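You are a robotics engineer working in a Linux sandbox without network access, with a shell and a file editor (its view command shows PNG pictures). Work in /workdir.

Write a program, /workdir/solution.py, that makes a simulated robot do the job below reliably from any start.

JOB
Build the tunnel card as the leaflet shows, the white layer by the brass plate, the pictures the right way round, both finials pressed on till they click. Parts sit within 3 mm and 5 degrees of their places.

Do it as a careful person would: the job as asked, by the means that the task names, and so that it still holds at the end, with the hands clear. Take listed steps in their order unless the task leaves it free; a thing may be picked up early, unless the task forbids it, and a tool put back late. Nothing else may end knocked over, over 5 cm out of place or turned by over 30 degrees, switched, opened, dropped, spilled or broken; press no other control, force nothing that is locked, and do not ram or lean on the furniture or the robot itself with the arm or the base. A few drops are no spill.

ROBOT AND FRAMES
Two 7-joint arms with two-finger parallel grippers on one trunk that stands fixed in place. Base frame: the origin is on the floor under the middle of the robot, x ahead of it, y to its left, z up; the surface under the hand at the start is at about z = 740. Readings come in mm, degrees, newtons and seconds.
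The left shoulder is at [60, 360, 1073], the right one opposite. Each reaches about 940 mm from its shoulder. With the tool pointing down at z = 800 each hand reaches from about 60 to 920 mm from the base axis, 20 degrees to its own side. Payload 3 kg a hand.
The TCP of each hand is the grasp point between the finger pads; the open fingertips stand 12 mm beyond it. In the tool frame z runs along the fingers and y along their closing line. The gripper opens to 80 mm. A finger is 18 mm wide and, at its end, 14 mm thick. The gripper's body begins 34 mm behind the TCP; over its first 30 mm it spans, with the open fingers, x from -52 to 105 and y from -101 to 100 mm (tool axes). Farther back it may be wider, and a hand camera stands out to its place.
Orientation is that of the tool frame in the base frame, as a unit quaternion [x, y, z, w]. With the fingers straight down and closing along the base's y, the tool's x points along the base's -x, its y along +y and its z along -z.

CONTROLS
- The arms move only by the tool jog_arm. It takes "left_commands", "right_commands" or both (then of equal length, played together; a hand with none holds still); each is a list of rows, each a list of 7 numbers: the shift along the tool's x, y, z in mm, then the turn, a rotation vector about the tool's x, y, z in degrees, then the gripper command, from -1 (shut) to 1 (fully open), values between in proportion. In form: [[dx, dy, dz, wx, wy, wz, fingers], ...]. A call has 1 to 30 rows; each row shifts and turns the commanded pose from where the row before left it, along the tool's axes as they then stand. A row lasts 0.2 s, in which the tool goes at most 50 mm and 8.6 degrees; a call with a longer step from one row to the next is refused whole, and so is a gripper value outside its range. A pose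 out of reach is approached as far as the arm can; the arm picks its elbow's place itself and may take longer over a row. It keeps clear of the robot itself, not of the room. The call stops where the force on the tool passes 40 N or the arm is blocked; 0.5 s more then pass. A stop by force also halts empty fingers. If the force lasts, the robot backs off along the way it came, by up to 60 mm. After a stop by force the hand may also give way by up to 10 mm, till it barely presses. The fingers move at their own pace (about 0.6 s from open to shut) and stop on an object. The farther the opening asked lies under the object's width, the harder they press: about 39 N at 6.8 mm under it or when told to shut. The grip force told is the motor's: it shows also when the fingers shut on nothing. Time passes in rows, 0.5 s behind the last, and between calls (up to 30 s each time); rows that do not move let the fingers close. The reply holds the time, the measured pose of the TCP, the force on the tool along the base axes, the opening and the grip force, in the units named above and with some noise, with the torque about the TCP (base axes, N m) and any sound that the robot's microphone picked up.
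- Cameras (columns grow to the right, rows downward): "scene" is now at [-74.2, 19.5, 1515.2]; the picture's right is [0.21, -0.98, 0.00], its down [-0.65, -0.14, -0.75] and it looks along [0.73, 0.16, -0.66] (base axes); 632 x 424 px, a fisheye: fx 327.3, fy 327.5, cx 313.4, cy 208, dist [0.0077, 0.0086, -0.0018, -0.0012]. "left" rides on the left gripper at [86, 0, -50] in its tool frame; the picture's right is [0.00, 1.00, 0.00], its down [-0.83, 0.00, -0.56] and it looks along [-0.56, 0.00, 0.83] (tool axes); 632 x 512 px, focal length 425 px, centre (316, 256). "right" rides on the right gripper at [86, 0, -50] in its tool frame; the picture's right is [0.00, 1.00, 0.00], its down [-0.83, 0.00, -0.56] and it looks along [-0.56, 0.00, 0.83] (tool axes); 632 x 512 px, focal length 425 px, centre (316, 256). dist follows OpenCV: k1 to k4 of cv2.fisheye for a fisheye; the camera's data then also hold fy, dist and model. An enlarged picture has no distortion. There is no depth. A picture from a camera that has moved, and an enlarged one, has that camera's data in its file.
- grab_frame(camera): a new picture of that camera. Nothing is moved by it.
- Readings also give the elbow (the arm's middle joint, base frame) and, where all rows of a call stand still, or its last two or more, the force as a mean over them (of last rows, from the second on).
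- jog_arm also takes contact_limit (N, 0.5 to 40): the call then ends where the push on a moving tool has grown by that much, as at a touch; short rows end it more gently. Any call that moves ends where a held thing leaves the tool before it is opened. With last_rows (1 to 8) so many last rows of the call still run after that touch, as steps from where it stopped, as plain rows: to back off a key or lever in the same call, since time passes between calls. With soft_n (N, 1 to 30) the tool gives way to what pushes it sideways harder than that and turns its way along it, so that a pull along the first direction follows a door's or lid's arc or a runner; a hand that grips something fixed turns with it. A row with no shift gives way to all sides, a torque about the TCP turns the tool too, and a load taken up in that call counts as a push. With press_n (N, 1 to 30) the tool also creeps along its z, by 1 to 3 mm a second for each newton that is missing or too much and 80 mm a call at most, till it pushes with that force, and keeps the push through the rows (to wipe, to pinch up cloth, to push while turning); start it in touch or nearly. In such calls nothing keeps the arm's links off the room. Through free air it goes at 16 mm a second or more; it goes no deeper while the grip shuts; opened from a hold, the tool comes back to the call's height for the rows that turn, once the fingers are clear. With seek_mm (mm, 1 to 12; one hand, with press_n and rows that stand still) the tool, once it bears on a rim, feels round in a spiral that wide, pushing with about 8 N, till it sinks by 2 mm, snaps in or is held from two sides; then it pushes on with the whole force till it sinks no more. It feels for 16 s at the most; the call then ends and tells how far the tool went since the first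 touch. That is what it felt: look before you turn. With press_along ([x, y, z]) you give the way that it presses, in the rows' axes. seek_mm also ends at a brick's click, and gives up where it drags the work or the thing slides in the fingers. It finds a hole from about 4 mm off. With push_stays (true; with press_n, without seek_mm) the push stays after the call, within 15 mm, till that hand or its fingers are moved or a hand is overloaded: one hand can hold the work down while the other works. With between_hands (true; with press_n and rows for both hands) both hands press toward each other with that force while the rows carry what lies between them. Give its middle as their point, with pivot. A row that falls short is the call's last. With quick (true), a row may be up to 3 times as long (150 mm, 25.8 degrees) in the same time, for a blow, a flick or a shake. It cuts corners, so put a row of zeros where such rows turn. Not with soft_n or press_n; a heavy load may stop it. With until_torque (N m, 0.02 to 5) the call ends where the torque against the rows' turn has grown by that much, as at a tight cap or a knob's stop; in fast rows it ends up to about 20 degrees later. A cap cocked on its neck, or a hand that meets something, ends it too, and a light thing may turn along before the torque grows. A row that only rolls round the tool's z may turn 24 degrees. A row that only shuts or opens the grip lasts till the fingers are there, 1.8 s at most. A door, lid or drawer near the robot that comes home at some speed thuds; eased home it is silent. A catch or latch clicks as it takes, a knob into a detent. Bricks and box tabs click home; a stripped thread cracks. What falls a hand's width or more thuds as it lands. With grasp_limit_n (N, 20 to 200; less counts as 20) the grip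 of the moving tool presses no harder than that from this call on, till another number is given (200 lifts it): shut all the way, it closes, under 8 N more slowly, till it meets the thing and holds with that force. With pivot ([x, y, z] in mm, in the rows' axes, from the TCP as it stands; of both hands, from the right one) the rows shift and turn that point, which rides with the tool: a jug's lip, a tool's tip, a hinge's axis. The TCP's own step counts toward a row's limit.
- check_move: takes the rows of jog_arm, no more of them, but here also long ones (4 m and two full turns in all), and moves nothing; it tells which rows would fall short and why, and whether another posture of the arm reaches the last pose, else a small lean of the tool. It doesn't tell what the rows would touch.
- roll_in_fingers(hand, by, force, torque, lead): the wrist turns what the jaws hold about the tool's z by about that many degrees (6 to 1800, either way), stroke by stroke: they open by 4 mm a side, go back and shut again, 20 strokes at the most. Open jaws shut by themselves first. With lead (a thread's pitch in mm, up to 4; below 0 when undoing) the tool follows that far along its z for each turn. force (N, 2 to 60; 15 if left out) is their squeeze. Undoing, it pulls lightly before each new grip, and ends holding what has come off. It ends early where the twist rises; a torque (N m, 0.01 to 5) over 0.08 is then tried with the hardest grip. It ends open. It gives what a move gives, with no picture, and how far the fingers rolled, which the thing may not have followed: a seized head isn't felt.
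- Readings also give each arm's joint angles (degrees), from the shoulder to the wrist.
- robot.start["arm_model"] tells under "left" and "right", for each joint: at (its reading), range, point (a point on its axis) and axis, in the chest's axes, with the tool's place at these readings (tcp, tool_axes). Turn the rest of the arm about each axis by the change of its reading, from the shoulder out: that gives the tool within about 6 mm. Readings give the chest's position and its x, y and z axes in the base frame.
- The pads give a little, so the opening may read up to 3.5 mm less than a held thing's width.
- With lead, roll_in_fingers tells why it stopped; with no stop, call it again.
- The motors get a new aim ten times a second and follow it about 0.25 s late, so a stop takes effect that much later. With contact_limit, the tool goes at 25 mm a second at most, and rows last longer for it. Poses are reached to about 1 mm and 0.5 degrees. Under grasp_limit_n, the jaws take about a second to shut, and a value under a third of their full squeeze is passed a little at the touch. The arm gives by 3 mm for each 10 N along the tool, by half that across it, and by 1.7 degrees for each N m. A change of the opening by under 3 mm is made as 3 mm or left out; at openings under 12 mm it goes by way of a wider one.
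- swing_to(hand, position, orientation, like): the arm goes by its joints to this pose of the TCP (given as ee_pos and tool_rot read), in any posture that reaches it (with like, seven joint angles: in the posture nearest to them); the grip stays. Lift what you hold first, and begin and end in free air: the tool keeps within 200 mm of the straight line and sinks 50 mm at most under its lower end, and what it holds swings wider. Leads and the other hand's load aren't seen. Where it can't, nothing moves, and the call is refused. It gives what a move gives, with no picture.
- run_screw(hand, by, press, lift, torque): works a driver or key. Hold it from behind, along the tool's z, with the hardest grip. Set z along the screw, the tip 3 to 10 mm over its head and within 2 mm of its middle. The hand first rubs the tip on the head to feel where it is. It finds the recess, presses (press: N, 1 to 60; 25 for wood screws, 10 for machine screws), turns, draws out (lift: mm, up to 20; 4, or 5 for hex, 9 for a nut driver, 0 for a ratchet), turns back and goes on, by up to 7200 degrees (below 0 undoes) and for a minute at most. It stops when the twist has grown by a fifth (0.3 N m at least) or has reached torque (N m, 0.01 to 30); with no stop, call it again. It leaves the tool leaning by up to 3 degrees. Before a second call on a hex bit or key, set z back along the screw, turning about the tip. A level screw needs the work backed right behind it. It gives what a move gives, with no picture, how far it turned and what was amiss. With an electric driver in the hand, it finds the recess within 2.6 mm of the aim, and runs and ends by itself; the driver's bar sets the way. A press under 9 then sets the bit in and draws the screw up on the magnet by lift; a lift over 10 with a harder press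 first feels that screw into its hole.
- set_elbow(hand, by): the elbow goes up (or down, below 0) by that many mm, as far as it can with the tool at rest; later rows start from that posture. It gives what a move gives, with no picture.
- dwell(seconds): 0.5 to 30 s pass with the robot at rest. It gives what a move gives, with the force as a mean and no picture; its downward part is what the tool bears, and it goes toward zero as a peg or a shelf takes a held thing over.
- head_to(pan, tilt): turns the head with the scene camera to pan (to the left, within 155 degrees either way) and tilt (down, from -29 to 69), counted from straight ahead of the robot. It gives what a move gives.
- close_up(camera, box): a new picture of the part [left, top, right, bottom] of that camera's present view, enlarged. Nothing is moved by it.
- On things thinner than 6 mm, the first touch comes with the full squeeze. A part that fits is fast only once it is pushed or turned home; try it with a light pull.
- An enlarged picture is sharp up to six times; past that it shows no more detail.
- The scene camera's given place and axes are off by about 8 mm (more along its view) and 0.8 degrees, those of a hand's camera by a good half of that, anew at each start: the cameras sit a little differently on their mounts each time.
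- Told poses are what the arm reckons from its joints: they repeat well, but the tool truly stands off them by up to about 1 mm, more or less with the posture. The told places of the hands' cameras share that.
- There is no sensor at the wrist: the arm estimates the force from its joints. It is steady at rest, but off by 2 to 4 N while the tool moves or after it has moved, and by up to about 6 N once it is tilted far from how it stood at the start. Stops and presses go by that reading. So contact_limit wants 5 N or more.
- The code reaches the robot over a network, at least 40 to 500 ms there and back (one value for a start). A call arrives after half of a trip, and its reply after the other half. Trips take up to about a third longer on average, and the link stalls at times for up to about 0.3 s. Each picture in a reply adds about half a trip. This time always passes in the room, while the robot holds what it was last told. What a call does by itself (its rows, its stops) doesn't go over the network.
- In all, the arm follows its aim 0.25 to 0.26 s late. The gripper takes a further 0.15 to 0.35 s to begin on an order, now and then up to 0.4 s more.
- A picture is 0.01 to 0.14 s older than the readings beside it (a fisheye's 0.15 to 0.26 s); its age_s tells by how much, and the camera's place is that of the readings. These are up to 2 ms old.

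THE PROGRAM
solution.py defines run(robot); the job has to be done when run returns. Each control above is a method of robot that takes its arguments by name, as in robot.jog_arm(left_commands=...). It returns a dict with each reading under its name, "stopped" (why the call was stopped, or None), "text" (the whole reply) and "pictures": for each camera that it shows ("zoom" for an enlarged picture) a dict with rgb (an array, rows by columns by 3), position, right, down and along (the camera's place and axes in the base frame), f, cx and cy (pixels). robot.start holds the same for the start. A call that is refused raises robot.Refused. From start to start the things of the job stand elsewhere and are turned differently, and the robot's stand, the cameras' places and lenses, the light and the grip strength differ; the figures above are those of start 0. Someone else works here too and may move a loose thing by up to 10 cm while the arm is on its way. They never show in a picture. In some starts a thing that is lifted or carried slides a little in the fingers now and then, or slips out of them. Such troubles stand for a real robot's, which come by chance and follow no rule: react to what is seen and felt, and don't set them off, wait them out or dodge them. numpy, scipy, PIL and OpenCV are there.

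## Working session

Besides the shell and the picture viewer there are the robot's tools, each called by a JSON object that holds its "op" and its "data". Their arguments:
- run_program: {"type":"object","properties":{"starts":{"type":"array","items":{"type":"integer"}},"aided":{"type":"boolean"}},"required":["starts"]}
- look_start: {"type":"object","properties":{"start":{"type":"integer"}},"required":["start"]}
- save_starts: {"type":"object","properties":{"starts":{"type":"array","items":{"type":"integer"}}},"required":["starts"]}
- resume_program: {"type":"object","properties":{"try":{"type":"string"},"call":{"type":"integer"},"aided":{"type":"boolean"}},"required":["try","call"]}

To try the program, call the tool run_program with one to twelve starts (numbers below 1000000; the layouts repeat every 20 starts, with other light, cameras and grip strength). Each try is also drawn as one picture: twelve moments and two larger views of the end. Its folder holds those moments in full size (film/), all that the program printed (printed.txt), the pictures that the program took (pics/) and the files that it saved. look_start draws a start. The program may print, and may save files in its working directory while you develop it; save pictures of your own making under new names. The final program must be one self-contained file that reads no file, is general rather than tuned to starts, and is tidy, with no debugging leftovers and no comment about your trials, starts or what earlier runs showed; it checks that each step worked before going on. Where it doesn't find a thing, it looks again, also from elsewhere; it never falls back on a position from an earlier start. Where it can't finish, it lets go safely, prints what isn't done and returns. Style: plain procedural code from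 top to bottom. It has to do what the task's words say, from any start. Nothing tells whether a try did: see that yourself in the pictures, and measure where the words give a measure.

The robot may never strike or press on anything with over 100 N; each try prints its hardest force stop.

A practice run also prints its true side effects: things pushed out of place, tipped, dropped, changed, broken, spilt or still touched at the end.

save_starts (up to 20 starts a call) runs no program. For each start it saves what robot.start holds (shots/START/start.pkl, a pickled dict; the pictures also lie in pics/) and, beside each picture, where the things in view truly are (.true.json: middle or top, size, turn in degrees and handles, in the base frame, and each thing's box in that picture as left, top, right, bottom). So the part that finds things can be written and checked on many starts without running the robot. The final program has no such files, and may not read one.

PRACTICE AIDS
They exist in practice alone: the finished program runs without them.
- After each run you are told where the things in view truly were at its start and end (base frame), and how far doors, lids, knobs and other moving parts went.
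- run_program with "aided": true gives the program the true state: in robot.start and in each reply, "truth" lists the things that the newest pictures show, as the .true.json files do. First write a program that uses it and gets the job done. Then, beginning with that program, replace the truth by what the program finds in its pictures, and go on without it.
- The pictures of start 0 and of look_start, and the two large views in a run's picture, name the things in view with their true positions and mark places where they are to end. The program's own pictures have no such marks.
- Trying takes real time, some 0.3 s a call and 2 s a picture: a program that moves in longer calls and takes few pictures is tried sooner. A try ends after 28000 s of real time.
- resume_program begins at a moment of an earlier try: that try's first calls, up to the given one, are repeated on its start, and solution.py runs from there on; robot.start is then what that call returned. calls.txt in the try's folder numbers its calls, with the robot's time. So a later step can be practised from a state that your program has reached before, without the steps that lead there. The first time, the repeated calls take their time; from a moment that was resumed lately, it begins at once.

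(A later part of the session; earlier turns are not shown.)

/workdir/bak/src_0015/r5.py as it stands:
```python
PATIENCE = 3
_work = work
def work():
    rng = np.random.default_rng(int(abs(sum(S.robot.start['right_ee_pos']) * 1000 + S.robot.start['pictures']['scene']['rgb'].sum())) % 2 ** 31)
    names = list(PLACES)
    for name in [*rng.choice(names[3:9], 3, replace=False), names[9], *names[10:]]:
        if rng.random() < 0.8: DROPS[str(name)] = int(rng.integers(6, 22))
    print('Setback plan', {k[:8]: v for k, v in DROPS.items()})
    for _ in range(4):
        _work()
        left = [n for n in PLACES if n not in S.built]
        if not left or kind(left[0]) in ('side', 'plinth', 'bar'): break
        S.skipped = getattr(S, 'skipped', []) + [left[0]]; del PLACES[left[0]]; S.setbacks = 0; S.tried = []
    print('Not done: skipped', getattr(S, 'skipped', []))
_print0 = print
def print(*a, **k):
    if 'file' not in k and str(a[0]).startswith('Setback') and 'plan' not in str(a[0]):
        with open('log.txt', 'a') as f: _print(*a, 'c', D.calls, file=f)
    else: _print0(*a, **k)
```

```bash
cd /workdir; cat src/d_find.py
```

```text
# ---------------------------------------------------------------- searching for a part

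# Colours against the table's, as logarithms (brightness, red over green, green over blue): mean and spread.
COLOURS = {'plinth': ((-0.35, 0.04, -0.18), (0.35, 0.09, 0.13)), 'bar': ((-0.38, 0.06, -0.16), (0.3, 0.08, 0.12)),
           'side': ((-0.42, 0.09, 0.02), (0.45, 0.09, 0.16)), 'finial': ((-0.55, -0.52, -1.3), (0.6, 0.2, 0.33)),
           'yellow': ((-0.6, -0.05, 1.4), (0.6, 0.35, 0.65)), 'purple': ((-0.6, 0.22, -1.05), (0.6, 0.2, 0.35)),
           'red': ((-0.85, 1, 0.05), (0.7, 0.37, 0.35)), 'blue': ((-0.8, -0.65, -1.15), (0.7, 0.35, 0.4)),
           'green': ((-0.8, -0.85, 0.4), (0.7, 0.35, 0.35)), 'white': ((0.2, -0.22, -0.42), (0.45, 0.11, 0.16)),
           'table': ((0, 0, 0), (0.3, 0.08, 0.13))}
BENCH = np.array([(300, -520, TABLE), (930, 460, TABLE + 130)])  # the room in which parts are looked for


def table_colour(views):
    logs = np.log(np.vstack([view['image'][::4, ::4].reshape(-1, 3) for view in views]) + 8)
    warmth = logs[:, 0] - logs[:, 2]
    return np.median(logs[warmth >= np.median(warmth)], axis=0)


def likeness(view, name):
    """For each pixel, how well it has the part's colour."""
    logs = np.log(view['image'] + 8) - S.table_colour[view['hand']]
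    tint = np.dstack([logs.mean(2), logs[..., 0] - logs[..., 1], logs[..., 1] - logs[..., 2]])
    mean, spread = COLOURS.get(kind(name)) or COLOURS[name.split()[0]]
    return np.exp(-0.5 * (((tint - mean) / spread) ** 2).sum(2)).astype(np.float32)


def edge_maps(view):
    """How clear an edge each pixel shows, for eight directions; the edges of known parts are left out."""
    gx, gy = (cv2.Sobel(view['image'], -1, *order) / 4 for order in ((1, 0), (0, 1)))
    level = view['image'].mean(2) + 25
    unknown = np.ones(level.shape, np.uint8)
    if S.pose:
        for a, b in pixels(view, visible_pieces(view, S.pose, [])).astype(int):
            cv2.line(unknown, a, b, 0, 4)
    maps = []
    for angle in np.arange(8) * math.pi / 8:
        c, s = math.cos(angle), math.sin(angle)
        contrast = (norm(gy * c - gx * s, axis=2) - 0.7 * norm(gx * c + gy * s, axis=2)) / level
        maps.append(np.clip((contrast - 0.04) / 0.12, 0, 1) * unknown)
    return np.dstack(maps).astype(np.float32)


def novelty(view, earlier):
    """For each pixel, 1 where it shows something that an earlier view from the same place did not, else a little."""
    grid = np.dstack(np.meshgrid(*map(np.arange, view['size']))) + 0.5
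    points = apply(view['eye'], 450 * np.dstack([(grid - view['centre']) / view['f'], np.ones(grid.shape[:2])]))
    now, then = np.log(view['image'] + 20), np.log(sample(earlier['image'], pixels(earlier, points)) + 20)
    now -= np.median(now - then, axis=(0, 1))
    excess = np.maximum(now - cv2.dilate(then, np.ones((5, 5))), cv2.erode(then, np.ones((5, 5))) - now).max(2)
    return 0.2 + 0.8 * cv2.dilate(np.float32(cv2.blur(excess, (3, 3)) > 0.08), np.ones((11, 11)))


def depth_map(view):
    """For each pixel, how far off the nearest known part or hand is."""
    depth = np.full(view['size'][::-1], 9999, np.float32)
    for pose, boxes in solids() + view['hands']:
        for box in boxes:
            points = apply(pose, corners([box]))
            distances = apply(inv(view['eye']), points)[:, 2]
            if distances.min() > 10:
                covered = cv2.fillConvexPoly(np.zeros(depth.shape, np.uint8), cv2.convexHull(pixels(view, points).astype(np.int32)), 1)
                depth[(covered > 0) & (depth > distances.mean())] = distances.mean()
    return depth


def probes(name):
    """For each octant that an eye may be in, the ends of pieces of the part's edges that it sees."""
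    pieces = []
    for signs in itertools.product((-1, 1), repeat=3):
        along = -np.array(signs) / math.sqrt(3)
        eye = frame(centre(name) - 400 * along, Rotation.align_vectors([along], [(0, 0, 1)])[0].as_rotvec(degrees=True))
        seen = visible_pieces({'eye': eye, 'f': 1400, 'centre': 400, 'size': 800, 'hands': []}, {name: np.eye(4)}, [])
        pieces.append(seen[np.linspace(0, len(seen) - 1, 56).astype(int)].reshape(-1, 3))
    return np.array(pieces) - centre(name)


def look_up(view, image, turns, places, points):
    """The sum and count of the image's values under the points of many trial poses.

    If the image has channels, the points go in pairs, and each pair is looked up in the channel of its direction.
    """
    eye = inv(view['eye']).astype(np.float32)
    d = points.astype(np.float32) @ (eye[:3, :3] @ turns.astype(np.float32)).transpose(0, 2, 1)
    d += apply(eye, places).astype(np.float32)[:, None]
    uv = d[..., :2] * (np.float32(view['f']) / np.maximum(d[..., 2:], 1)) + view['centre'].astype(np.float32)
    channel = 0
    if image.ndim == 3:
        run, uv, d = uv[:, 1::2] - uv[:, 0::2], (uv[:, 1::2] + uv[:, 0::2]) / 2, d[:, 0::2]
        channel = np.rint(np.arctan2(run[..., 1], run[..., 0]) * (8 / math.pi)).astype(int) % 8
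    u, v = uv[..., 0].astype(int), uv[..., 1].astype(int)
    shown = (u > 0) & (v > 0) & (u < image.shape[1]) & (v < image.shape[0])
    u, v = u * shown, v * shown
    shown &= d[..., 2] < view['depth'][v, u] + 10
    return (np.atleast_3d(image)[v, u, channel] * shown).sum(1), shown.sum(1)


def mean_over(readings, least):
    """The mean of what look_up read in several views, counting at least so many points."""
    total, count = np.sum(readings, axis=0)
    return total / np.maximum(count, least)


def guesses(name, views, anyhow, hints):
    """Poses in which the part might be, best first: standing as it was laid out, or lying anyhow.

    Many trial poses are strewn over the bench, most where its colour shows and near the hints.
    Those that lie best on its colour and on edges are varied, in ever smaller steps.
    """
    views = [{**view, 'depth': depth_map(view)} for view in views]
    inside, outside, pieces = skin(name, 32) - centre(name), halo(name, 24) - centre(name), probes(name)
    box = extent(name) - centre(name)
    box = corners([np.column_stack([box.min(0), box.max(0)]).ravel()])
    radius, enough = norm(box[0]), min(2, len(views))
    colours = [likeness(view, name) for view in views]
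    colours = [c * (1 - 0.8 * cv2.blur(c, (int(radius) + 20,) * 2)) * view.get('new', 1) for view, c in zip(views, colours)]
    edges = [edge_maps(view) * np.atleast_3d(np.float32(view.get('new', 1))) for view in views]

    def colour_score(turns, places, points, blur):
        return mean_over([look_up(view, cv2.GaussianBlur(c, (0, 0), blur), turns, places, points)
                          for view, c in zip(views, colours)], len(points) * enough)

    def edge_score(turns, places, reach):
        readings, disc = [], cv2.getStructuringElement(cv2.MORPH_ELLIPSE, (reach * 2 - 1,) * 2)
        for view, e in zip(views, edges):
            e = cv2.GaussianBlur(cv2.dilate(e, disc), (0, 0), reach / 2)
            e -= 0.7 * cv2.blur(e.mean(2), (25, 25))[..., None]
            octant = (np.einsum('nij,ni->nj', turns, view['eye'][:3, 3] - places) > 0) @ (4, 2, 1)
            readings.append(look_up(view, e, turns, places, pieces[octant]))
        return mean_over(readings, 56 * enough)

    def settle(turns, places):
        """Lifts the trial poses out of the table; a standing part has its known height."""
        lowest = (turns[:, 2] @ box.T).min(1)
        places[:, 2] = np.maximum(places[:, 2], TABLE - lowest) if anyhow else TABLE + STANDS_ON[kind(name)] - lowest
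        return places

    n, rng = 90000, S.rng
    places = rng.uniform(*BENCH, (n, 3))
    if not anyhow:
        places = settle(np.eye(3)[None], places)
    weight = colour_score(np.eye(3)[None].repeat(n, 0), places, np.zeros((1, 3)), radius / 4) ** 2 + 1e-9
    places = places[rng.choice(n, n, p=weight / weight.sum())] + rng.normal(size=(n, 3)) * radius / 8
    yaws, upright = rng.uniform(0, 360, n), np.zeros(n, bool)
    for i, hint in enumerate(hints):
        near = np.arange(i, n // 3, len(hints))
        places[near, :2] = apply(hint, centre(name))[:2] + rng.normal(size=(len(near), 2)) * rng.choice((20, 50), (len(near), 1))
        near = near[::1 + anyhow]
        yaws[near], upright[near] = rng.normal(heading(hint[:, 0]), 5, len(near)), True
    turns = Rotation.from_euler('z', yaws[:, None], degrees=True).as_matrix()
    if anyhow:
        square = Rotation.create_group('O').as_matrix()[rng.integers(24, size=n)]
        askew = Rotation.from_rotvec(rng.normal(size=(n, 3)) * rng.choice((0, 0.15, 0.6), (n, 1))).as_matrix()
        turns = turns @ np.where(upright[:, None, None], np.eye(3), square) @ askew
        places[:, 2] -= 120 * (rng.random(n) < 0.4)
    places = settle(turns, places)
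    best = np.argsort(-colour_score(turns, places, inside[:12], 4) - 0.1 * rng.random(n))[:n // 3]
    turns, places = turns[best], places[best]
    for reach in (8, 6, 5, 4, 3, 2, 2):
        if reach < 8:
            fresh = (np.arange(len(places) * 30) % 30 > 0)[:, None]
            change = rng.normal(size=(len(fresh), 6)) * fresh * reach * rng.uniform(0.3, 1.1, (len(fresh), 1))
            change[:, 3:] *= np.array((anyhow, anyhow, 1)) / max(radius, 30)
            turns = Rotation.from_rotvec(change[:, 3:]).as_matrix() @ turns.repeat(30, 0)
            places = settle(turns, places.repeat(30, 0) + change[:, :3])
        score = edge_score(turns, places, reach) + 0.9 * colour_score(turns, places, inside, reach / 2)
        order = np.argsort(0.7 * colour_score(turns, places, outside, reach / 2) - score)
        cells = np.rint(np.hstack([places / 12, turns[:, :, 2] * 2, turns[:, :, 0] * 2 * (radius > 20)]))[order]
        order = order[np.sort(np.unique(cells, axis=0, return_index=True)[1])]
        regions = np.rint(places[order, :2] / (radius + 10)) @ (1, 1000)
        rank = np.array([np.sum(regions[:i] == region) for i, region in enumerate(regions[:3000])])
        best = order[np.sort(np.argsort(rank // (reach * 3), kind='stable')[:reach * 45])]
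        turns, places = turns[best], places[best]
    found = []
    for turn, place in zip(turns, places):
        if all(norm(place - apply(other, centre(name))) > max(radius / 3, 14) for other in found):
            found.append(frame(place, Rotation.from_matrix(turn).as_rotvec(degrees=True)) @ frame(-centre(name)))
    return found


def doubt(name, pose, views):
    """What speaks against a pose: the part's colour is not there, it spreads round a finial as paint does, or the part floats."""
    points, others, on, beside = apply(pose, skin(name, 300)), solids(skip=[name]), [0.0], [0.0]
    floats = name not in S.held.values() and points[:, 2].min() > TABLE + 35 and not within(points, others, 12).any()
    for view in views:
        like = likeness(view, name)
        seen = in_sight(view, points, [(pose, SHAPES[name]['boxes']), *others])
        on += list(sample(like, pixels(view, points)[None])[0, seen])
        if kind(name) == 'finial' and seen.any():
            ring = apply(pose, centre(name)) + circle(0, 0, 14, 24) @ view['eye'][:3, :2].T
            beside += list(sample(like, pixels(view, ring)[None])[0, in_sight(view, ring, others)] > 0.03)
    return 2 * max(0, 0.27 - np.mean(on)) + max(0, np.mean(beside) - 0.1) + 0.3 * floats


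def facing(name, pose, views):
    """From -1 to 1: how far a layer's colour follows its skyline rather than that of the layer turned round."""
    if len(SKYLINES.get(name, ())) < 3:
        return 0.0
    x, z = np.mgrid[-48:49, -72:-14].reshape(2, -1)
    own, mirrored = (np.interp(u, *np.transpose(SKYLINES[name])) for u in (x, -x))
    telling, found = (z < own - 0.5) & (z > mirrored + 0.5), []
    for view in views:
        eye = apply(inv(pose), view['eye'][:3, 3])
        y = np.full(len(x), -1.5 * np.sign(eye[1]) * np.sign(eye[2] + 60))
        pair = [apply(pose, np.column_stack([u, y, z])[telling]) for u in (x, -x)]
        seen = in_sight(view, pair[0], solids(skip=[name])) & in_sight(view, pair[1], solids(skip=[name]))
        solid, clear = (sample(likeness(view, name), pixels(view, points)[None])[0] > 0.03 for points in pair)
        found.append((abs(eye[1]) / norm(eye)) ** 2 * np.array([solid[seen].sum() - clear[seen].sum(), seen.sum() + 20]))
    return np.divide(*np.sum(found, axis=0))


def best_fit(name, guess, views, sigma, flips):
    """Fits the part near the guess, also turned end for end; returns the best pose and how well the views bear it out."""
    middle, options = frame(centre(name)), []
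    for flip in [(0, 0, 0), *flips]:
        pose = guess @ middle @ frame(turn=flip) @ inv(middle)
        motion, share = fit(views, {name: pose}, sigma, pose @ middle)
        as_laid_out = pose[2, 2] + pose[0, 1] * (kind(name) == 'layer')
        options.append((share + 0.02 * as_laid_out + 0.4 * facing(name, motion @ pose, views), motion @ pose, share))
    _, pose, share = max(options, key=lambda option: option[0])
    return pose, share - doubt(name, pose, views)


def ratings(name, pose, views, slack):
    """How well each view by itself bears the pose out, given so much slack."""
    sigma, against = np.multiply((1, 1, 1, 0.4, 0.4, 0.4), slack), doubt(name, pose, views)
    return [fit([view], {name: pose}, sigma, pose)[1] - against for view in views]


def candidates(name, views, anyhow, hints=()):
    """Poses of the part that the views bear out, each with its rating, best first."""
    sigma = (3, 3, 3, 3, 3, 3) if anyhow else (4, 4, 1, 1.5 * (kind(name) == 'layer'), 0, 4)
    flips = [(0, 0, 180)] * (kind(name) in ('side', 'layer')) + [(180, 0, 0), (0, 180, 0)] * anyhow
    if kind(name) == 'finial':
        sigma, flips = (2, 2, 3, 9 * anyhow, 9 * anyhow, 0), [(180, 0, 0)]
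    twins = [pose for other, pose in S.pose.items() if other != name and kind(other) == kind(name)]
    free = [pose for pose in guesses(name, views, anyhow, hints) if all(norm(pose[:3, 3] - twin[:3, 3]) > 12 for twin in twins)]
    rated = [best_fit(name, guess, views, sigma, flips) for guess in free[:8 if kind(name) == 'finial' else 5]]
    return sorted([(pose, share - 0.02 * rank) for rank, (pose, share) in enumerate(rated)], key=lambda option: -option[1])


def survey(earlier=()):
    """Wide views of the bench by both hands: from fresh places, or from those of an earlier survey, to see what is new."""
    views, spots = [], ((540, 150, 0, 62), (720, 150, 0, 62), (700, 170, -45, 50), (620, -40, -70, 50))
    for (hand, spot), before in itertools.zip_longest(itertools.product(SIGN, spots), earlier):
        if S.held[hand]:
            continue
        x, y, yaw, elevation = spot + S.rng.uniform(-1, 1, 4) * (20, 30, 8, 4)
        fresh = eye_pose((x, SIGN[hand] * y, TABLE + 30), 450, SIGN[hand] * yaw, elevation)
        if S.grip[hand] < 1:
            fingers(hand, 80)
        travel(hand, before['hands'][0][0] if before else fresh)
        views.append(picture(hand))
        if before:
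            views[-1]['new'] = novelty(views[-1], before)
        S.table_colour[hand] = table_colour([view for view in views if view['hand'] == hand])
    S.overview = views
    return views


def nearer_hand(name):
    """The free hand whose shoulder is nearer to the part."""
    return min(SIGN, key=lambda hand: norm(S.pose[name][:3, 3] - shoulder(hand)) + 1000 * bool(S.held[hand]))


def close_fits(name, pose, views):
    """Fits of a loose part to close views, the likeliest first, each with its rating."""
    all_flips = [(0, 0, 180), (180, 0, 0), (0, 180, 0)]
    if kind(name) == 'finial':  # its outline tells little of its axis
        middle, back = frame(apply(pose, centre(name))), frame(-centre(name))
        lying = [middle @ frame(turn=(0, 0, yaw)) @ frame(turn=(0, 90, 0)) @ back for yaw in (0, 45, 90, 135)]
        starts = [(middle @ back, (4, 4, 4, 0, 0, 0))] + [(guess, (4, 4, 4, 15, 15, 0)) for guess in [pose, *lying]]
    elif tilt(pose) < 8:
        starts = [(pose, (4, 4, 2, 2, 1, 3)), (pose, (6, 6, 6, 4, 4, 4))]
    else:
        starts = [(pose, (3, 3, 3, 3, 3, 3)), (pose, (6, 6, 6, 5, 5, 5))]
    flips = all_flips[1:2] if kind(name) == 'finial' else all_flips[:1 if tilt(pose) < 8 else 3]
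    for guess, sigma in starts:
        found, rating = best_fit(name, guess, views, sigma, flips)
        yield found, max(rating, min(ratings(name, found, views, 0.7)))


def inspect(name):
    """Measures a loose part closely from two sides; tells whether it is there."""
    views, best = look_round(nearer_hand(name), [name], 250, 2), 0.76 if kind(name) == 'finial' or 'white' in name else 0.62
    found = False
    for pose, rating in close_fits(name, S.pose[name], views):
        if rating > best:
            S.pose[name], best, found = pose, rating, True
        if best > 0.8:
            break
    return found


def confirm(name, options):
    """Inspects the best few of these poses till the part is found in one."""
    tried = []
    for pose, rating in sorted(options, key=lambda option: -option[1]):
        if rating > 0.55 and len(tried) < 3 and all(norm(untwist(inv(pose) @ other)) > 12 for other in tried):
            tried.append(pose)
            S.pose[name] = pose
            if inspect(name):
                return True
            del S.pose[name]
    return False


def locate(name):
    """Makes sure where a loose part is; if it is not where it was, searches the bench, then the likeliest spots from nearer."""
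    if name in S.pose and len(S.tried) != 3 and inspect(name):
        return
    if name in S.pose:
        S.hints[name].append(S.pose.pop(name))
    hints = S.hints[name][-2:]
    views = survey(S.first_survey if hints and S.setbacks % 3 < 2 else ())
    options = candidates(name, views, False, hints + kin(name)) + candidates(name, views, True, hints)
    if confirm(name, options):
        return
    for spot in [pose for pose, _ in sorted(options, key=lambda option: -option[1])[:1]] + hints[:1]:
        S.pose[name] = raised(spot, min(0, TABLE + 60 - apply(spot, centre(name))[2]))
        nearer = look_round(nearer_hand(name), [name], 300, 3, enlarged=False)
        if confirm(name, candidates(name, nearer, True, [S.pose.pop(name)])):
            return
    raise Setback(f'the {name} was not found')


def kin(name):
    """The poses of the other loose parts of the same kind; such parts are laid out side by side."""
    return [pose for other, pose in S.pose.items() if kind(other) == kind(name) and other not in [name, *S.built]]


def free_spot():
    """A place within reach of both hands with bare table all round it."""
    known = outline([name for name in S.pose if name not in S.held.values()])
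    known = np.vstack([known, *(apply(pose, corners(boxes)) for pose, boxes in S.holders)])
    spots = np.array([(x, y, TABLE) for x in range(420, 600, 20) for y in range(-200, 201, 25)])
    disc = np.array([(*point, 0) for radius in (20, 45, 70) for point in circle(0, 0, radius, 12)])
    points, bare = (spots[:, None] + disc).reshape(-1, 3), 0
    for view in S.overview:
        shown = sample(likeness(view, 'table'), pixels(view, points)[None])[0] > 0.2
        bare = np.maximum(bare, shown & in_sight(view, points, []))
    room = norm((spots[:, None] - known)[..., :2], axis=2).min(1)
    cost = 300 * (1 - bare.reshape(len(spots), -1).mean(1)) - np.minimum(room, 140) + norm(spots - (480, 0, TABLE), axis=1) / 5
    return spots[cost.argmin()]
```

```bash
cd /workdir; cat src/f_hold.py
```

```text
# ---------------------------------------------------------------- taking a part and changing the grip on it

Pinch = collections.namedtuple('Pinch', 'grip thickness opening cost')  # grip: the tool's pose in the part's frame
X, Y, Z = np.eye(3)
MEETING = (490, 0, TABLE + 250)  # where the hands pass a part between them
PITCHES = range(-40, 31, 10)  # at which the fingertips still reach the table
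SLANT_LIMIT = {'side': 36, 'layer': 24, 'bar': 24, 'finial': 15}  # of the tool, as it sets the part in


def jaws(point, along, closing, depth, thickness, room, cost=0, pitches=range(-60, 61, 15)):
    """Pinches of a point: the fingers come along one axis, pitched about their closing line, and reach depth past it."""
    for y, pitch in itertools.product((closing, -closing), pitches):
        pose = frame(point)
        pose[:3, :3] = np.column_stack([np.cross(y, along), y, along])
        grip = pose @ frame(turn=(0, -pitch, 0)) @ frame((0, 0, depth - 12))
        yield Pinch(grip, thickness, thickness + room, cost + abs(pitch) / 6)


def pinches(name):
    """All the ways to take hold of the part."""
    ways, signs = [], (1, -1)
    if kind(name) == 'finial':
        for turn in np.radians(range(0, 180, 15)):
            ways += jaws((0, 0, -10), -Z, np.array((math.cos(turn), math.sin(turn), 0)), 2.5, 16, 12, 0, range(-180, 180, 10))
    elif kind(name) == 'bar':
        for x, depth in itertools.product((0, 20, -20, 38, -38), (5, 2.5)):
            ways += jaws((x, 0, -3), -Z, Y, depth, 20, 20, abs(x) / 10 + 5 - depth)
        for a, b in itertools.product(signs, signs):
            ways += [*jaws((66 * a, 30 * b, -3), -a * X, Z, 6, 6, 22), *jaws((64 * a, 37 * b, -3), -b * Y, Z, 6, 6, 22)]
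            ways += jaws((64 * a, 32 * b, -3), -Z, X, 2.5, 18, 14)
    elif kind(name) == 'side':
        ways += [*jaws((0, 0, -6), -Z, X, 12, 11, 19, 0, range(-60, 61, 10)), *jaws((0, 0, -91), Z, X, 6, 10, 19)]
        for a, b in itertools.product(signs, signs):
            ways += [*jaws((0, 38 * a, -50 + 22 * b), -a * Y, X, 8, 11, 19), *jaws((0, 28 * a, -6), -Z, X, 8, 11, 19, 4)]
            ways += jaws((0, 0, -99), a * X, Y, 4 + b, 60, 14, 1 - b, range(-45, 46, 15))
        for a in signs:
            ways += jaws((-2.5, 0, 11), a * X, Y, 2.5, 5, 12, 10, range(-45, 46, 15))
    else:
        for x in (0, 22, -22, 45, -45):
            ways += [*jaws((x, 0, -8), -Z, Y, 7, 3, 27, abs(x) / 6), *jaws((x, 0, -79), Z, Y, 6, 3, 20)]
            ways += jaws((x, 0, -5), -Z, Y, 5, 3, 11, abs(x) / 6 + 8)
        for a, z in itertools.product(signs, (-20, -42, -64)):
            ways += jaws((55 * a, 0, z), -a * X, Y, 6, 3, 16)
        for a, b, depth in itertools.product(signs, signs, (1.2, 8) if SKYLINES[name] else ()):
            for z in (-27, -37, -47):
                ways += jaws((55 * a, 0, z), b * Y, X, depth, 10, 11, (8 - depth) / 2)
            ways += jaws((36 * a, 0, -6.35), b * Y, Z, depth, 12.7, 11, (8 - depth) / 2, (0, 15, -15))
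    return ways


def between_jaws(pinch):
    """Points in the room that the fingers sweep as they shut."""
    return list(itertools.product((-9, 0, 9), np.linspace(-0.5, 0.5, 9) * pinch.opening, (-10, -3, 4, 11)))


def best_goal(hand, name, grip):
    """The goal that is easiest to reach with this grip, and its cost; 100 if the part can't be set in like this."""
    if norm(grip[:3, 3]) > 33 or slant(grip) > SLANT_LIMIT[kind(name)]:
        return None, 100

    def cost(goal):
        return max(strain(hand, goal @ grip), strain(hand, raised(goal @ grip, 110))) + backward(goal @ grip)

    goal = min(goals(name), key=cost)
    return goal, min(cost(goal), 100)


def backward(pose):
    """A cost for a tool pose whose camera stands out toward the leaflet."""
    return max(0, pose[0, 0]) * max(0, pose[0, 3] - 700) / 30


def onward(hand, name, grip):
    """The cost of all that is left to do once the hand holds the part like this."""
    if kind(name) == 'finial':
        pitch = heading(-grip[2, [2, 0]])
        return min(best_goal(hand, name, grip)[1], 50 + max(0, pitch - PITCHES[-1], PITCHES[0] - pitch) / 3)
    in_the_way = apply(grip, corners(hand_boxes(20)))[:, 2].max() - 20
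    return min(best_goal(hand, name, grip)[1], 45 + max(0, in_the_way) / 5)


def leaning(name, grip, lean):
    """The part's pose once the jaws have turned it by this much: a layer in its slot about its foot, else about the grip."""
    pose = S.pose[name]
    if kind(name) == 'layer' and tilt(pose) < 8:
        upright = frame(apply(pose, (0, 0, -84)), (0, 0, heading(pose[:2, 0])))
        return upright @ frame(turn=(lean / 4, 0, 0)) @ frame((0, 0, 84))
    return pose @ grip @ frame((0, 0, 7), (lean, 0, 0)) @ frame((0, 0, -7)) @ inv(grip)


def alike(a, b):
    """From 1 for two tool poses that pinch the same spot in the same way down to 0 for quite different ones."""
    return max(0, 1 - norm((a - b)[:3, 3]) / 80 - norm((a - b)[:3, 2]) - norm(np.cross(a[:3, 1], b[:3, 1])))


def cheapest(options, extra):
    """Of options that begin with their cost, the best one when a dear-to-reckon extra cost is added."""
    best, least = None, math.inf
    for option in sorted(options, key=lambda option: option[0])[:1500]:
        if option[0] < least and (cost := option[0] + extra(*option[1:])) < least:
            best, least = option[1:], cost
    if best is None:
        raise Setback('no way to hold the part was found')
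    return best


def plan(name):
    """Chooses the hand, the pinch and the lean that suit both the part's present place and its goal."""
    pose, middle, options = S.pose[name], frame(centre(name)), []
    if kind(name) == 'finial':
        S.pose[name] = frame(pose[:3, 3], (0, 0, heading(pose[:2, 2]))) @ frame(turn=(0, tilt(pose), 0))
    if kind(name) == 'bar' and tilt(pose) > 90:
        S.pose[name] = pose @ middle @ frame(turn=(180, 0, 0)) @ inv(middle)
    for pinch in pinches(name):
        rest = {}
        for lean in (0, 12, -12, 20, -20, 28, -28) if pinch.thickness < 7 else (0,):
            at = leaning(name, pinch.grip, lean) @ pinch.grip
            if slant(at) > 100 or apply(at, corners(hand_boxes(pinch.opening)))[:, 2].min() < TABLE - 4:
                continue
            rest = rest or {hand: onward(hand, name, pinch.grip) + 3 * S.parked[hand] for hand in SIGN}
            cost = pinch.cost + abs(lean) * 0.9 + max(0, slant(at) + 5 - SLANT_LIMIT[kind(name)]) * 0.6 + backward(at)
            cost += sum(40 * alike(at, tried) for tried in S.tried)
            for hand in SIGN:
                effort = max(strain(hand, at), strain(hand, at @ frame((0, 0, -30))))
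                options.append((cost + effort + rest[hand], hand, pinch, lean))

    def crowding(hand, pinch, lean):
        at, others = leaning(name, pinch.grip, lean) @ pinch.grip, solids(skip=[name])
        hits = clash(at, pinch.opening, others) + clash(at @ frame((0, 0, -30)), pinch.opening, others)
        hits += 5 * within(apply(at, between_jaws(pinch)), others, 2).sum()
        hits += clash(at, pinch.opening, S.holders, -1) / 2 + clash(at, pinch.opening, [(S.pose[name], SHAPES[name]['boxes'])], 1)
        return 25 * math.sqrt(hits)

    return cheapest(options, crowding)


def gripping(hand, slack=0):
    return max(0.5, S.thickness[hand] - 3.8) < width(hand) < S.thickness[hand] + 2 + slack


def check_grip(hand):
    if not gripping(hand):
        raise Setback(f'the {S.held[hand]} is no longer in the fingers')


def close_in(hand, name, pinch, part, lean=0):
    """Goes the last way to the part at this pose and shuts the fingers on it; backs off if that fails."""
    at, S.thickness[hand] = part @ pinch.grip, pinch.thickness
    if not follow(hand, [at @ frame((0, 0, -22))], 10) and feel_toward(hand, at, 5) < (7 if kind(name) == 'finial' else 4):
        if apply(at, (0, 0, 12))[2] < apply(part, extent(name))[:, 2].min() + 1:  # down to what it lies on
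            feel_toward(hand, at @ frame((0, 0, 2.5)), 1)
        fingers(hand, 0)
        if gripping(hand, abs(lean) / 6):
            S.held[hand], S.hold[hand] = name, inv(tool(hand)) @ part
            return
        fingers(hand, pinch.opening)
    move(hand, [at @ frame((0, 0, -45))], 15)
    raise Setback(f'the fingers did not get hold of the {name}')


def take(name):
    hand, pinch, lean = plan(name)
    S.tried.append(leaning(name, pinch.grip, lean) @ pinch.grip)
    fingers(hand, pinch.opening)
    travel(hand, S.tried[-1] @ frame((0, 0, -40)))
    sigma = (1.5, 1.5, 1.5, 0, 0, 0) if kind(name) == 'finial' else (1.5, 1.5, 0.8, 0.7, 0.3, 0.7)
    if not measure([picture(hand, outline([name]))], [name], sigma, least=0.45):
        raise Setback(f'the {name} is not where it was')
    S.rested, part = S.pose[name], leaning(name, pinch.grip, lean)
    close_in(hand, name, pinch, part, lean)
    move(hand, [frame(25 * part[:3, 2] if tilt(part) < 8 else (25 + 1.5 * abs(lean)) * Z) @ tool(hand)], 8)
    check_grip(hand)
    S.tried.pop()
    S.sure = tilt(S.rested) < 8 or kind(name) == 'finial'


def study(hand, name):
    """Finds out how the part sits in the fingers, even if it has swung round in them."""
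    poses = [down(MEETING, yaw) for yaw in range(0, 360, 30)]
    travel(hand, min(poses, key=lambda pose: strain(hand, pose) + norm(untwist(inv(pose) @ tool(hand))[3:]) / 30))
    views = [picture(hand), *look_round(OTHER[hand], [name], 400, 2)]
    check_grip(hand)
    pads, options = tool(hand) @ frame((0, 0, 7)), []
    for swing in range(-80, 81, 20):
        pose = pads @ frame(turn=(0, swing, 0)) @ inv(pads) @ S.pose[name]
        pose = fit(views, {name: pose}, (5, 1.5, 5, 3, 8, 3), pads)[0] @ pose
        options.append((np.mean(ratings(name, pose, views, 1)) - abs(swing) / 1000, pose))
    share, pose = max(options, key=lambda option: option[0])
    if share < 0.6:
        set_down(hand)
        raise Setback(f'the {name} was not made out in the fingers')
    if facing(name, pose, views) < -0.3:
        pose = pose @ frame(turn=(0, 0, 180))
    S.pose[name], S.hold[hand], S.sure = pose, inv(tool(hand)) @ pose, True


def hand_over(giver, name):
    """Passes the part to the other hand, in a grip that is nearer to the one needed."""
    taker, held, options = OTHER[giver], inv(S.hold[giver]), []
    for pinch in pinches(name):
        apart = apply(held, WRIST) - apply(pinch.grip, WRIST)
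        if norm(apart) < 270 or pinch.cost > 8:
            continue
        across = frame(turn=Rotation.align_vectors([SIGN[giver] * Y], [apart])[0].as_rotvec(degrees=True))
        cost = pinch.cost + onward(taker, name, pinch.grip) + 10 * S.rng.random() * min(S.setbacks, 2)
        for angle in range(0, 360, 20):
            part = frame(MEETING, (0, angle, 0)) @ across @ frame(-centre(name))
            slants = slant(part @ held), slant(part @ pinch.grip)
            if max(slants) < 100:
                options.append((cost + strain(giver, part @ held) + strain(taker, part @ pinch.grip) + sum(slants) / 10, pinch, part))

    def crowding(pinch, part):
        hits = clash(part @ pinch.grip, pinch.opening, [(part @ held, hand_boxes(S.thickness[giver]))], 12)
        return 40 * math.sqrt(hits + clash(part @ pinch.grip, pinch.opening, [(part, SHAPES[name]['boxes'])], 2))

    pinch, part = cheapest(options, crowding)
    travel(giver, part @ held)
    check_grip(giver)
    fingers(taker, pinch.opening)
    for back, sigma in ((120, (3, 3, 3, 2, 2, 2)), (40, (1.5, 1.5, 1.5, 1, 1, 1))):
        cross_over(taker, S.pose[name] @ pinch.grip @ frame((0, 0, -back)))
        if not measure([picture(taker, outline([name]))], [name], sigma, tool(giver), least=0.5):
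            raise Setback(f'the {name} has shifted in the fingers')
    close_in(taker, name, pinch, S.pose[name])
    S.held[giver] = None
    fingers(giver, S.thickness[giver] + 14)
    move(giver, [tool(giver) @ frame((0, 0, -120))], 20)


def set_down(hand):
    """Lays the held part on the bare table, as nearly upright (a finial) or flat as the hand can."""
    name, spot, options = S.held[hand], free_spot(), []
    for yaw, pitch in itertools.product(range(0, 360, 15), PITCHES):
        at = down(spot, yaw, pitch)
        points = apply(at @ S.hold[hand], extent(name))
        lowest = min(points[:, 2].min(), apply(at, corners(hand_boxes(width(hand) + 14)))[:, 2].min())
        at = raised(at, TABLE - lowest)
        awry = tilt(at @ S.hold[hand]) if kind(name) == 'finial' else np.ptp(points[:, 2])
        options.append((strain(hand, at) + awry / 2 + points[:, 2].min() - lowest + abs(pitch) / 20 + clash(at, 30, solids([name])), at))
    at = min(options, key=lambda option: option[0])[1]
    travel(hand, raised(at, 20))
    feel_toward(hand, raised(at, -4), 2)
    S.held[hand] = None
    fingers(hand, width(hand) + 14)
    move(hand, [tool(hand) @ frame((0, 0, -45))], 10)
```

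```bash
cd /workdir; cat src/g_job.py src/z_dev.py src/r5.py
```

```text
# ---------------------------------------------------------------- setting the parts in

DEPTH = {'side': 11, 'layer': 84, 'bar': 14, 'finial': 9}  # how far a part goes in
PATIENCE = 8  # setbacks in a row before the job is given up


def post_watcher(hand, name):
    """Brings the free hand's camera round to where it shows the held part's face and the card."""
    face = heading(S.pose[name][:, 0 if kind(name) == 'side' else 1])
    weight = 6 if kind(name) in ('side', 'layer') else 0
    cross_over(hand, viewpoint(hand, [name, name, 'plinth'], 370,
                               lambda yaw, elevation: weight * math.sin(math.radians(yaw - face)) ** 2 + elevation / 10))


def both_views(hand, name):
    """Views of the card and the part by both hands; the card's pose is corrected by the working hand's."""
    points = outline(S.built + [name])
    own = picture(hand, points)
    measure([own], S.built, (2, 2, 0.4, 0.1, 0.1, 1.5), least=0.6)
    return [own, anchored(picture(OTHER[hand], points))]


def watch(hand, name, slack):
    """Measures the card, and how the part sits in the fingers."""
    check_grip(hand)
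    sigma = np.multiply((1, 0.3, 1, 0.3, 1.2, 0.3), slack)
    if not measure(both_views(hand, name), [name], sigma, tool(hand), least=0.55):
        raise Setback(f'the {name} does not sit in the fingers as it should')
    S.hold[hand] = inv(tool(hand)) @ S.pose[name]


def press_till_click(hand):
    for force in (20, 30):
        if not S.clicked:
            jog(hand, np.zeros((12, 6)), press_n=force, press_along=(-tool(hand)[2, :3]).tolist())


def put(hand, name):
    """Sets the held part in its place, with the other hand's camera looking on."""
    depth, opening = DEPTH[kind(name)], S.thickness[hand] + 10
    on_card = inv(S.pose['plinth']) @ best_goal(hand, name, inv(S.hold[hand]))[0]
    on_card = frame((*S.rng.normal(size=2) * min(0.2 * S.setbacks, 0.6), 0)) @ on_card

    def aim(height):
        return raised(S.pose['plinth'] @ on_card, height) @ inv(S.hold[hand])

    travel(hand, aim(depth + 25))
    post_watcher(OTHER[hand], name)
    watch(hand, name, 4)
    move(hand, [aim(depth + 25), aim(depth + 5)], 8)
    for _ in range(3):
        watch(hand, name, 1.5)
        foot = (0, 0, -depth)
        if norm((apply(S.pose[name], foot) - apply(aim(0) @ S.hold[hand], foot))[:2]) < 0.8:
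            break
        move(hand, [aim(depth + 5)], 4)
    S.clicked, end = False, -1
    if kind(name) == 'layer':  # the fingers have to stay above the layers beside it
        end = 1.5 - apply(inv(S.hold[hand]), corners(hand_boxes(opening)[:2]))[:, 2].min()
    follow(hand, [aim(depth + 3), aim(end)], 4 if kind(name) == 'layer' else 2, contact_limit=7)
    if kind(name) == 'finial' and tool(hand)[2, 3] < aim(depth - 2.5)[2, 3]:
        press_till_click(hand)
    elif tool(hand)[2, 3] > aim(end + 3)[2, 3]:
        raise Setback(f'the {name} did not go in')
    watch(hand, name, 1.5)
    if misfit(name)[0] > 3.5 or misfit(name)[2] > 3:
        raise Setback(f'the {name} went in askew')
    fingers(hand, opening)
    S.held[hand] = None
    move(hand, [raised(tool(hand), 70)], 20)
    S.pose[name] = S.pose['plinth'] @ on_card
    if not measure(both_views(hand, name), [name], (1, 1, 4, 0.7, 1.5, 0.7), least=0.55) or not in_place(name):
        raise Setback(f'the {name} is not seen in its place')
    if kind(name) == 'finial' and not S.clicked:
        raise Setback(f'the {name} did not click')


def press_home(name):
    """Pushes a part that stands proud down with the shut fingers."""
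    top = apply(S.pose[name], (0, 0, 14 * (kind(name) == 'side')))
    options = [(hand, down(top + (0, 0, 13), yaw)) for hand in SIGN for yaw in range(-90, 91, 30)]
    hand, touch = min(options, key=lambda option: strain(*option) + S.parked[option[0]] + abs(option[1][1, 0]))
    fingers(hand, 0)
    travel(hand, raised(touch, 12))
    follow(hand, [raised(touch, -misfit(name)[1] - 2)], 2, contact_limit=9)
    if kind(name) == 'finial':
        S.clicked = False
        press_till_click(hand)
    move(hand, [raised(touch, 40)], 15)
    if not inspect(name) or not in_place(name):
        raise Setback(f'the {name} does not go home')


def build_in(name):
    """Brings one part into its place, from wherever it now is."""
    for _ in range(10):
        hand = next((hand for hand in SIGN if S.held[hand] == name), None)
        if not hand:
            locate(name)
            aside, up, angle = misfit(name)
            if in_place(name) and kind(name) != 'finial':
                return
            if aside < 3 and angle < 4 and up < 12 and S.setbacks < 3:
                return press_home(name)
            take(name)
        elif not S.sure:
            study(hand, name)
        elif best_goal(hand, name, inv(S.hold[hand]))[1] < 60:
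            return put(hand, name)
        elif kind(name) == 'finial':
            set_down(hand)
        else:
            hand_over(hand, name)
    raise Setback(f'the {name} could not be brought into the right grip')


def take_note_of_losses():
    """Opens a hand that has lost its part; that is looked for where it was taken from, then where it fell."""
    for hand, name in S.held.items():
        if name:
            jog(hand, np.zeros((2, 6)))
        if name and not gripping(hand):
            S.hints[name].append(S.pose[name])
            S.pose[name], S.held[hand] = S.rested, None
            fingers(hand, width(hand) + 14)


def run(robot):
    S.robot, S.reply, S.rng = robot, robot.start, np.random.default_rng(0)
    S.grip, S.mount_error = {hand: 1.0 for hand in SIGN}, {hand: np.eye(4) for hand in SIGN}
    S.parked, S.held = {hand: False for hand in SIGN}, {hand: None for hand in SIGN}
    S.hold, S.thickness, S.pose, S.table_colour, S.hints = {}, {}, {}, {}, collections.defaultdict(list)
    S.built, S.tried, S.clicked, S.setbacks = [], [], False, 0
    work()


def work():
    troubled = False
    for _ in range(36):
        name = next((name for name in PLACES if name not in S.built), None)
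        try:
            if S.setbacks:
                take_note_of_losses()
            if not S.built:
                take_stock()
            elif not name or (troubled and S.setbacks in (0, 2, 5)):
                audit()
                troubled = False
                if len(S.built) == len(PLACES):
                    break
                continue
            else:
                build_in(name)
                S.built.append(name)
                settle_card(S.pose['plinth'])
            S.setbacks, S.tried = 0, []
        except (Setback, S.robot.Refused) as trouble:
            print('Setback:', trouble)
            S.setbacks, S.sure, troubled = S.setbacks + 1, False, bool(S.built)
            if S.setbacks > PATIENCE:
                break
    for hand in [*SIGN] * 2:
        try:
            take_note_of_losses()
            if S.held[hand]:
                set_down(hand)
            park(hand)
        except (Setback, S.robot.Refused) as trouble:
            print('Setback:', trouble)
    print('Not done:', [name for name in PLACES if name not in S.built])


# ======== development hooks
import pickle, time, traceback, sys, os
np.set_printoptions(precision=2, suppress=True, linewidth=200)
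_print = print
def print(*a, **k):
    if 'file' in k: return _print(*a, **k)
    with open('log.txt', 'a') as f: _print(*a, file=f)
    if str(a[0]).startswith(('Setback', 'Not done')): _print(*[str(x)[:130] for x in a], 'c', D.calls)
D = types.SimpleNamespace(n=0, truth={}, last=[], t0=time.time(), calls=0, quiet=False)
class Spy:
    def __init__(s, r): s.r = r; s.start = r.start; s.Refused = r.Refused; s.note(r.start)
    def note(s, out):
        if out.get('truth') is not None:
            D.last = out['truth'] if isinstance(out['truth'], list) else out['truth'].get('things', [])
        for line in out.get('text', '').split('\n'):
            if 'heard' in line.lower(): print('    [heard]', line, 'c', D.calls)
        if out.get('stopped'): print('    [stopped]', out['stopped'][:150], 't', out.get('t'), 'c', D.calls)
    def __getattr__(s, k):
        f = getattr(s.r, k)
        def g(**kw):
            out = f(**kw); D.calls += 1; s.note(out); return out
        return g
def truth_pose(t):
    n = t['name']; up = 10 if 'plinth' in n else 42.3 if 'side' in n else 42 if 'layer' in n else 3.5 if 'bar' in n else 7.8
    return frame(np.add(t['centre'], (0, 0, up)), (0, 0, t['yaw']))
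def mine(t):
    n = t['name']
    return 'plinth' if 'plinth' in n else 'side' if 'grooved' in n else 'finial' if 'finial' in n else 'top bar' if n == 'top bar' else n.split()[0] + ' layer' if n.endswith(' layer') else None
def from_truth(): pass
_picture, _fit, _run, _jog = picture, fit, run, jog
def jog(hand, rows, **o):
    why = _jog(hand, rows, **o)
    print(hand, D.calls, len(rows), untwist(tool(hand)).round(1), np.round(S.reply[hand + '_joint angles']), round(arm_state(hand, tool(hand))[0]), np.array(S.reply[hand + '_contact_force']), width(hand), why, file=open('jog.txt', 'a'))
    return why
def picture(hand, points=None):
    v = _picture(hand, points); D.n += 1; v['n'] = D.n; v['truth'] = list(D.last)
    pickle.dump({**v, 'image': cv2.imencode('.jpg', np.clip(v['image'] + .5, 0, 255).astype(np.uint8)[:, :, ::-1], [cv2.IMWRITE_JPEG_QUALITY, 97, cv2.IMWRITE_JPEG_SAMPLING_FACTOR, cv2.IMWRITE_JPEG_SAMPLING_FACTOR_444])[1], 'poses': dict(S.pose), 'table_colour': dict(S.table_colour), 'built': list(S.built)}, open(f'v{D.n:03d}.pkl', 'wb'))
    return v
def versus(name, pose, views):
    c = apply(pose, centre(name) + (0, 0, 0)); near = [t for v in views for t in v['truth'] if mine(t) and mine(t) in name]
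    if not near: return ''
    t = min(near, key=lambda t: norm(c - t['centre']))
    return f"vs {(c - t['centre']).round(1)} tilt {tilt(pose):.0f}/{t['tilt']} yaw {heading(pose[:, 0]):.0f}/{t['yaw']:.0f}"
def fit(views, poses, sigma, about):
    motion, share = _fit(views, poses, sigma, about)
    if D.quiet: return motion, share
    new = {n: motion @ p for n, p in poses.items()}; first = list(poses)[0]; counts = []
    for view in views:
        im = cv2.imread(f"o{view['n']:03d}.jpg") if len(poses) == 1 and first != 'plinth' and first in S.held.values() and len(views) < 3 and os.path.exists(f"o{view['n']:03d}.jpg") else None
        if im is None: im = np.clip(view['image'], 0, 255).astype(np.uint8)[:, :, ::-1].copy()
        pieces = visible_pieces(view, new, solids(skip=poses)); counts.append(len(pieces))
        if len(pieces):
            pts, nn, w = nearest_edges(view, pieces, 3); uv = pixels(view, pieces).mean(1); ok = (w > 0) & (abs(((pts - uv) * nn).sum(1)) < 1.5)
            for p, o in zip(uv, ok): cv2.circle(im, (int(p[0]), int(p[1])), 2, (0, 255, 0) if o else (255, 0, 255), -1)
        cv2.imwrite(f"o{view['n']:03d}.jpg", im)
    print(f"    v{[v['n'] for v in views]} {first}{'+' * (len(poses) - 1)} {share:.2f}/{counts} d", untwist(inv(about) @ motion @ about).round(1), versus(first, new[first], views))
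    return motion, share
_candidates = candidates
def candidates(name, views, anyhow, hints=()):
    for v in views:
        if 'new' in v and not os.path.exists(f"n{v['n']:03d}.png"): cv2.imwrite(f"n{v['n']:03d}.png", (v['new'] * 255).astype(np.uint8))
    D.quiet = True; out = _candidates(name, views, anyhow, hints); D.quiet = False
    print('  cand', name, anyhow, [v['n'] for v in views], *[f'| {r:.2f} {versus(name, p, views)}' for p, r in out[:3]])
    return out
_ratings = ratings
def ratings(*a):
    q = D.quiet; D.quiet = True; out = _ratings(*a); D.quiet = q
    return out
def brief(x):
    if isinstance(x, np.ndarray) and x.shape == (4, 4): return str(untwist(x).round(1))
    if isinstance(x, (list, tuple)): return '(' + ' '.join(brief(y) for y in x[:6]) + ')'
    return f"v{x['n']}" if isinstance(x, dict) else f'{x:.2f}' if isinstance(x, float) else str(x)
def traced(n, before=True):
    f = globals()[n]
    def g(*a, **k):
        if before:
            print(' ', n, brief(a), 'c', D.calls, 't', S.reply['t'])
            if n in ('build_in', 'audit'): pickle.dump({k: v for k, v in vars(S).items() if k not in ('robot', 'reply')}, open(f's{D.calls:04d}.pkl', 'wb'))
        out = f(*a, **k)
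        if not before: print('   ', n, brief(a), '->', brief(out))
        return out
    globals()[n] = g
for n in ('build_in', 'audit', 'put', 'take', 'press_home', 'take_stock', 'survey', 'press_till_click', 'study', 'hand_over', 'set_down', 'drag_to_edge', 'turn_over'):
    if n in globals(): traced(n)
for n in ('plan', 'inspect', 'misfit', 'ratings'):
    if n in globals(): traced(n, False)
DROPS = {}
_jog2 = jog
def jog(hand, rows, **o):
    name = S.held[hand]
    if name in DROPS and not o and np.abs(rows).sum() > 1:
        DROPS[name] -= len(rows)
        if DROPS[name] < 0:
            k = len(rows) + DROPS.pop(name)
            if k > 26: _jog2(hand, rows[:k - 2]); rows = rows[k - 2:]; k = 2
            g = (width(hand) + 14) / 40 - 1
            S.reply = S.robot.jog_arm(**{hand + '_commands': [[*map(float, r), -1.0 if i < k else g] for i, r in enumerate([*rows[:k + 3], *np.zeros((1, 6))])]})
            _jog2(hand, np.zeros((5, 6))); print('    [test drop]', name, S.pose[name][:3, 3].round())
            return 'the held thing left the tool'
    return _jog2(hand, rows, **o)
def resumed(robot, state):
    vars(S).update(pickle.load(open(state, 'rb')))
    robot.start = dict(robot.start); robot.start.setdefault('arm_model', pickle.load(open('/workdir/shots/0/start.pkl', 'rb'))['arm_model'])
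    if not hasattr(S, 'first_survey'):
        S.first_survey = [pickle.load(open(os.path.dirname(state) + f'/v{n:03d}.pkl', 'rb')) for n in range(1, 9)]
        for v in S.first_survey: v['image'] = cv2.imdecode(v['image'], 1)[:, :, ::-1].astype(np.float32); v['eye'] = v['told'] @ S.mount_error[v['hand']]
    S.robot, S.reply = robot, robot.start; D.calls = int(state[-8:-4])
def run(robot):
    try: _run(Spy(robot))
    except Exception: traceback.print_exc(file=sys.stdout)
    _print('end t', S.reply['t'], 'real', round(time.time() - D.t0), 'calls', D.calls)
PATIENCE = 5
_work = work
def work():
    rng = np.random.default_rng(int(abs(sum(S.robot.start['right_ee_pos']) * 1000 + S.robot.start['pictures']['scene']['rgb'].sum())) % 2 ** 31)
    names = list(PLACES)
    for name in names[1:]:
        if rng.random() < 0.65: DROPS[str(name)] = int(rng.integers(5, 26))
    print('Setback plan', {k[:8]: v for k, v in DROPS.items()})
    for _ in range(4):
        _work()
        left = [n for n in PLACES if n not in S.built]
        if not left or kind(left[0]) in ('side', 'plinth', 'bar'): break
        S.skipped = getattr(S, 'skipped', []) + [left[0]]; del PLACES[left[0]]; S.setbacks = 0; S.tried = []
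    print('Not done: skipped', getattr(S, 'skipped', []))
_print0 = print
def print(*a, **k):
    if 'file' not in k and str(a[0]).startswith('Setback') and 'plan' not in str(a[0]):
        with open('log.txt', 'a') as f: _print(*a, 'c', D.calls, file=f)
    else: _print0(*a, **k)
```

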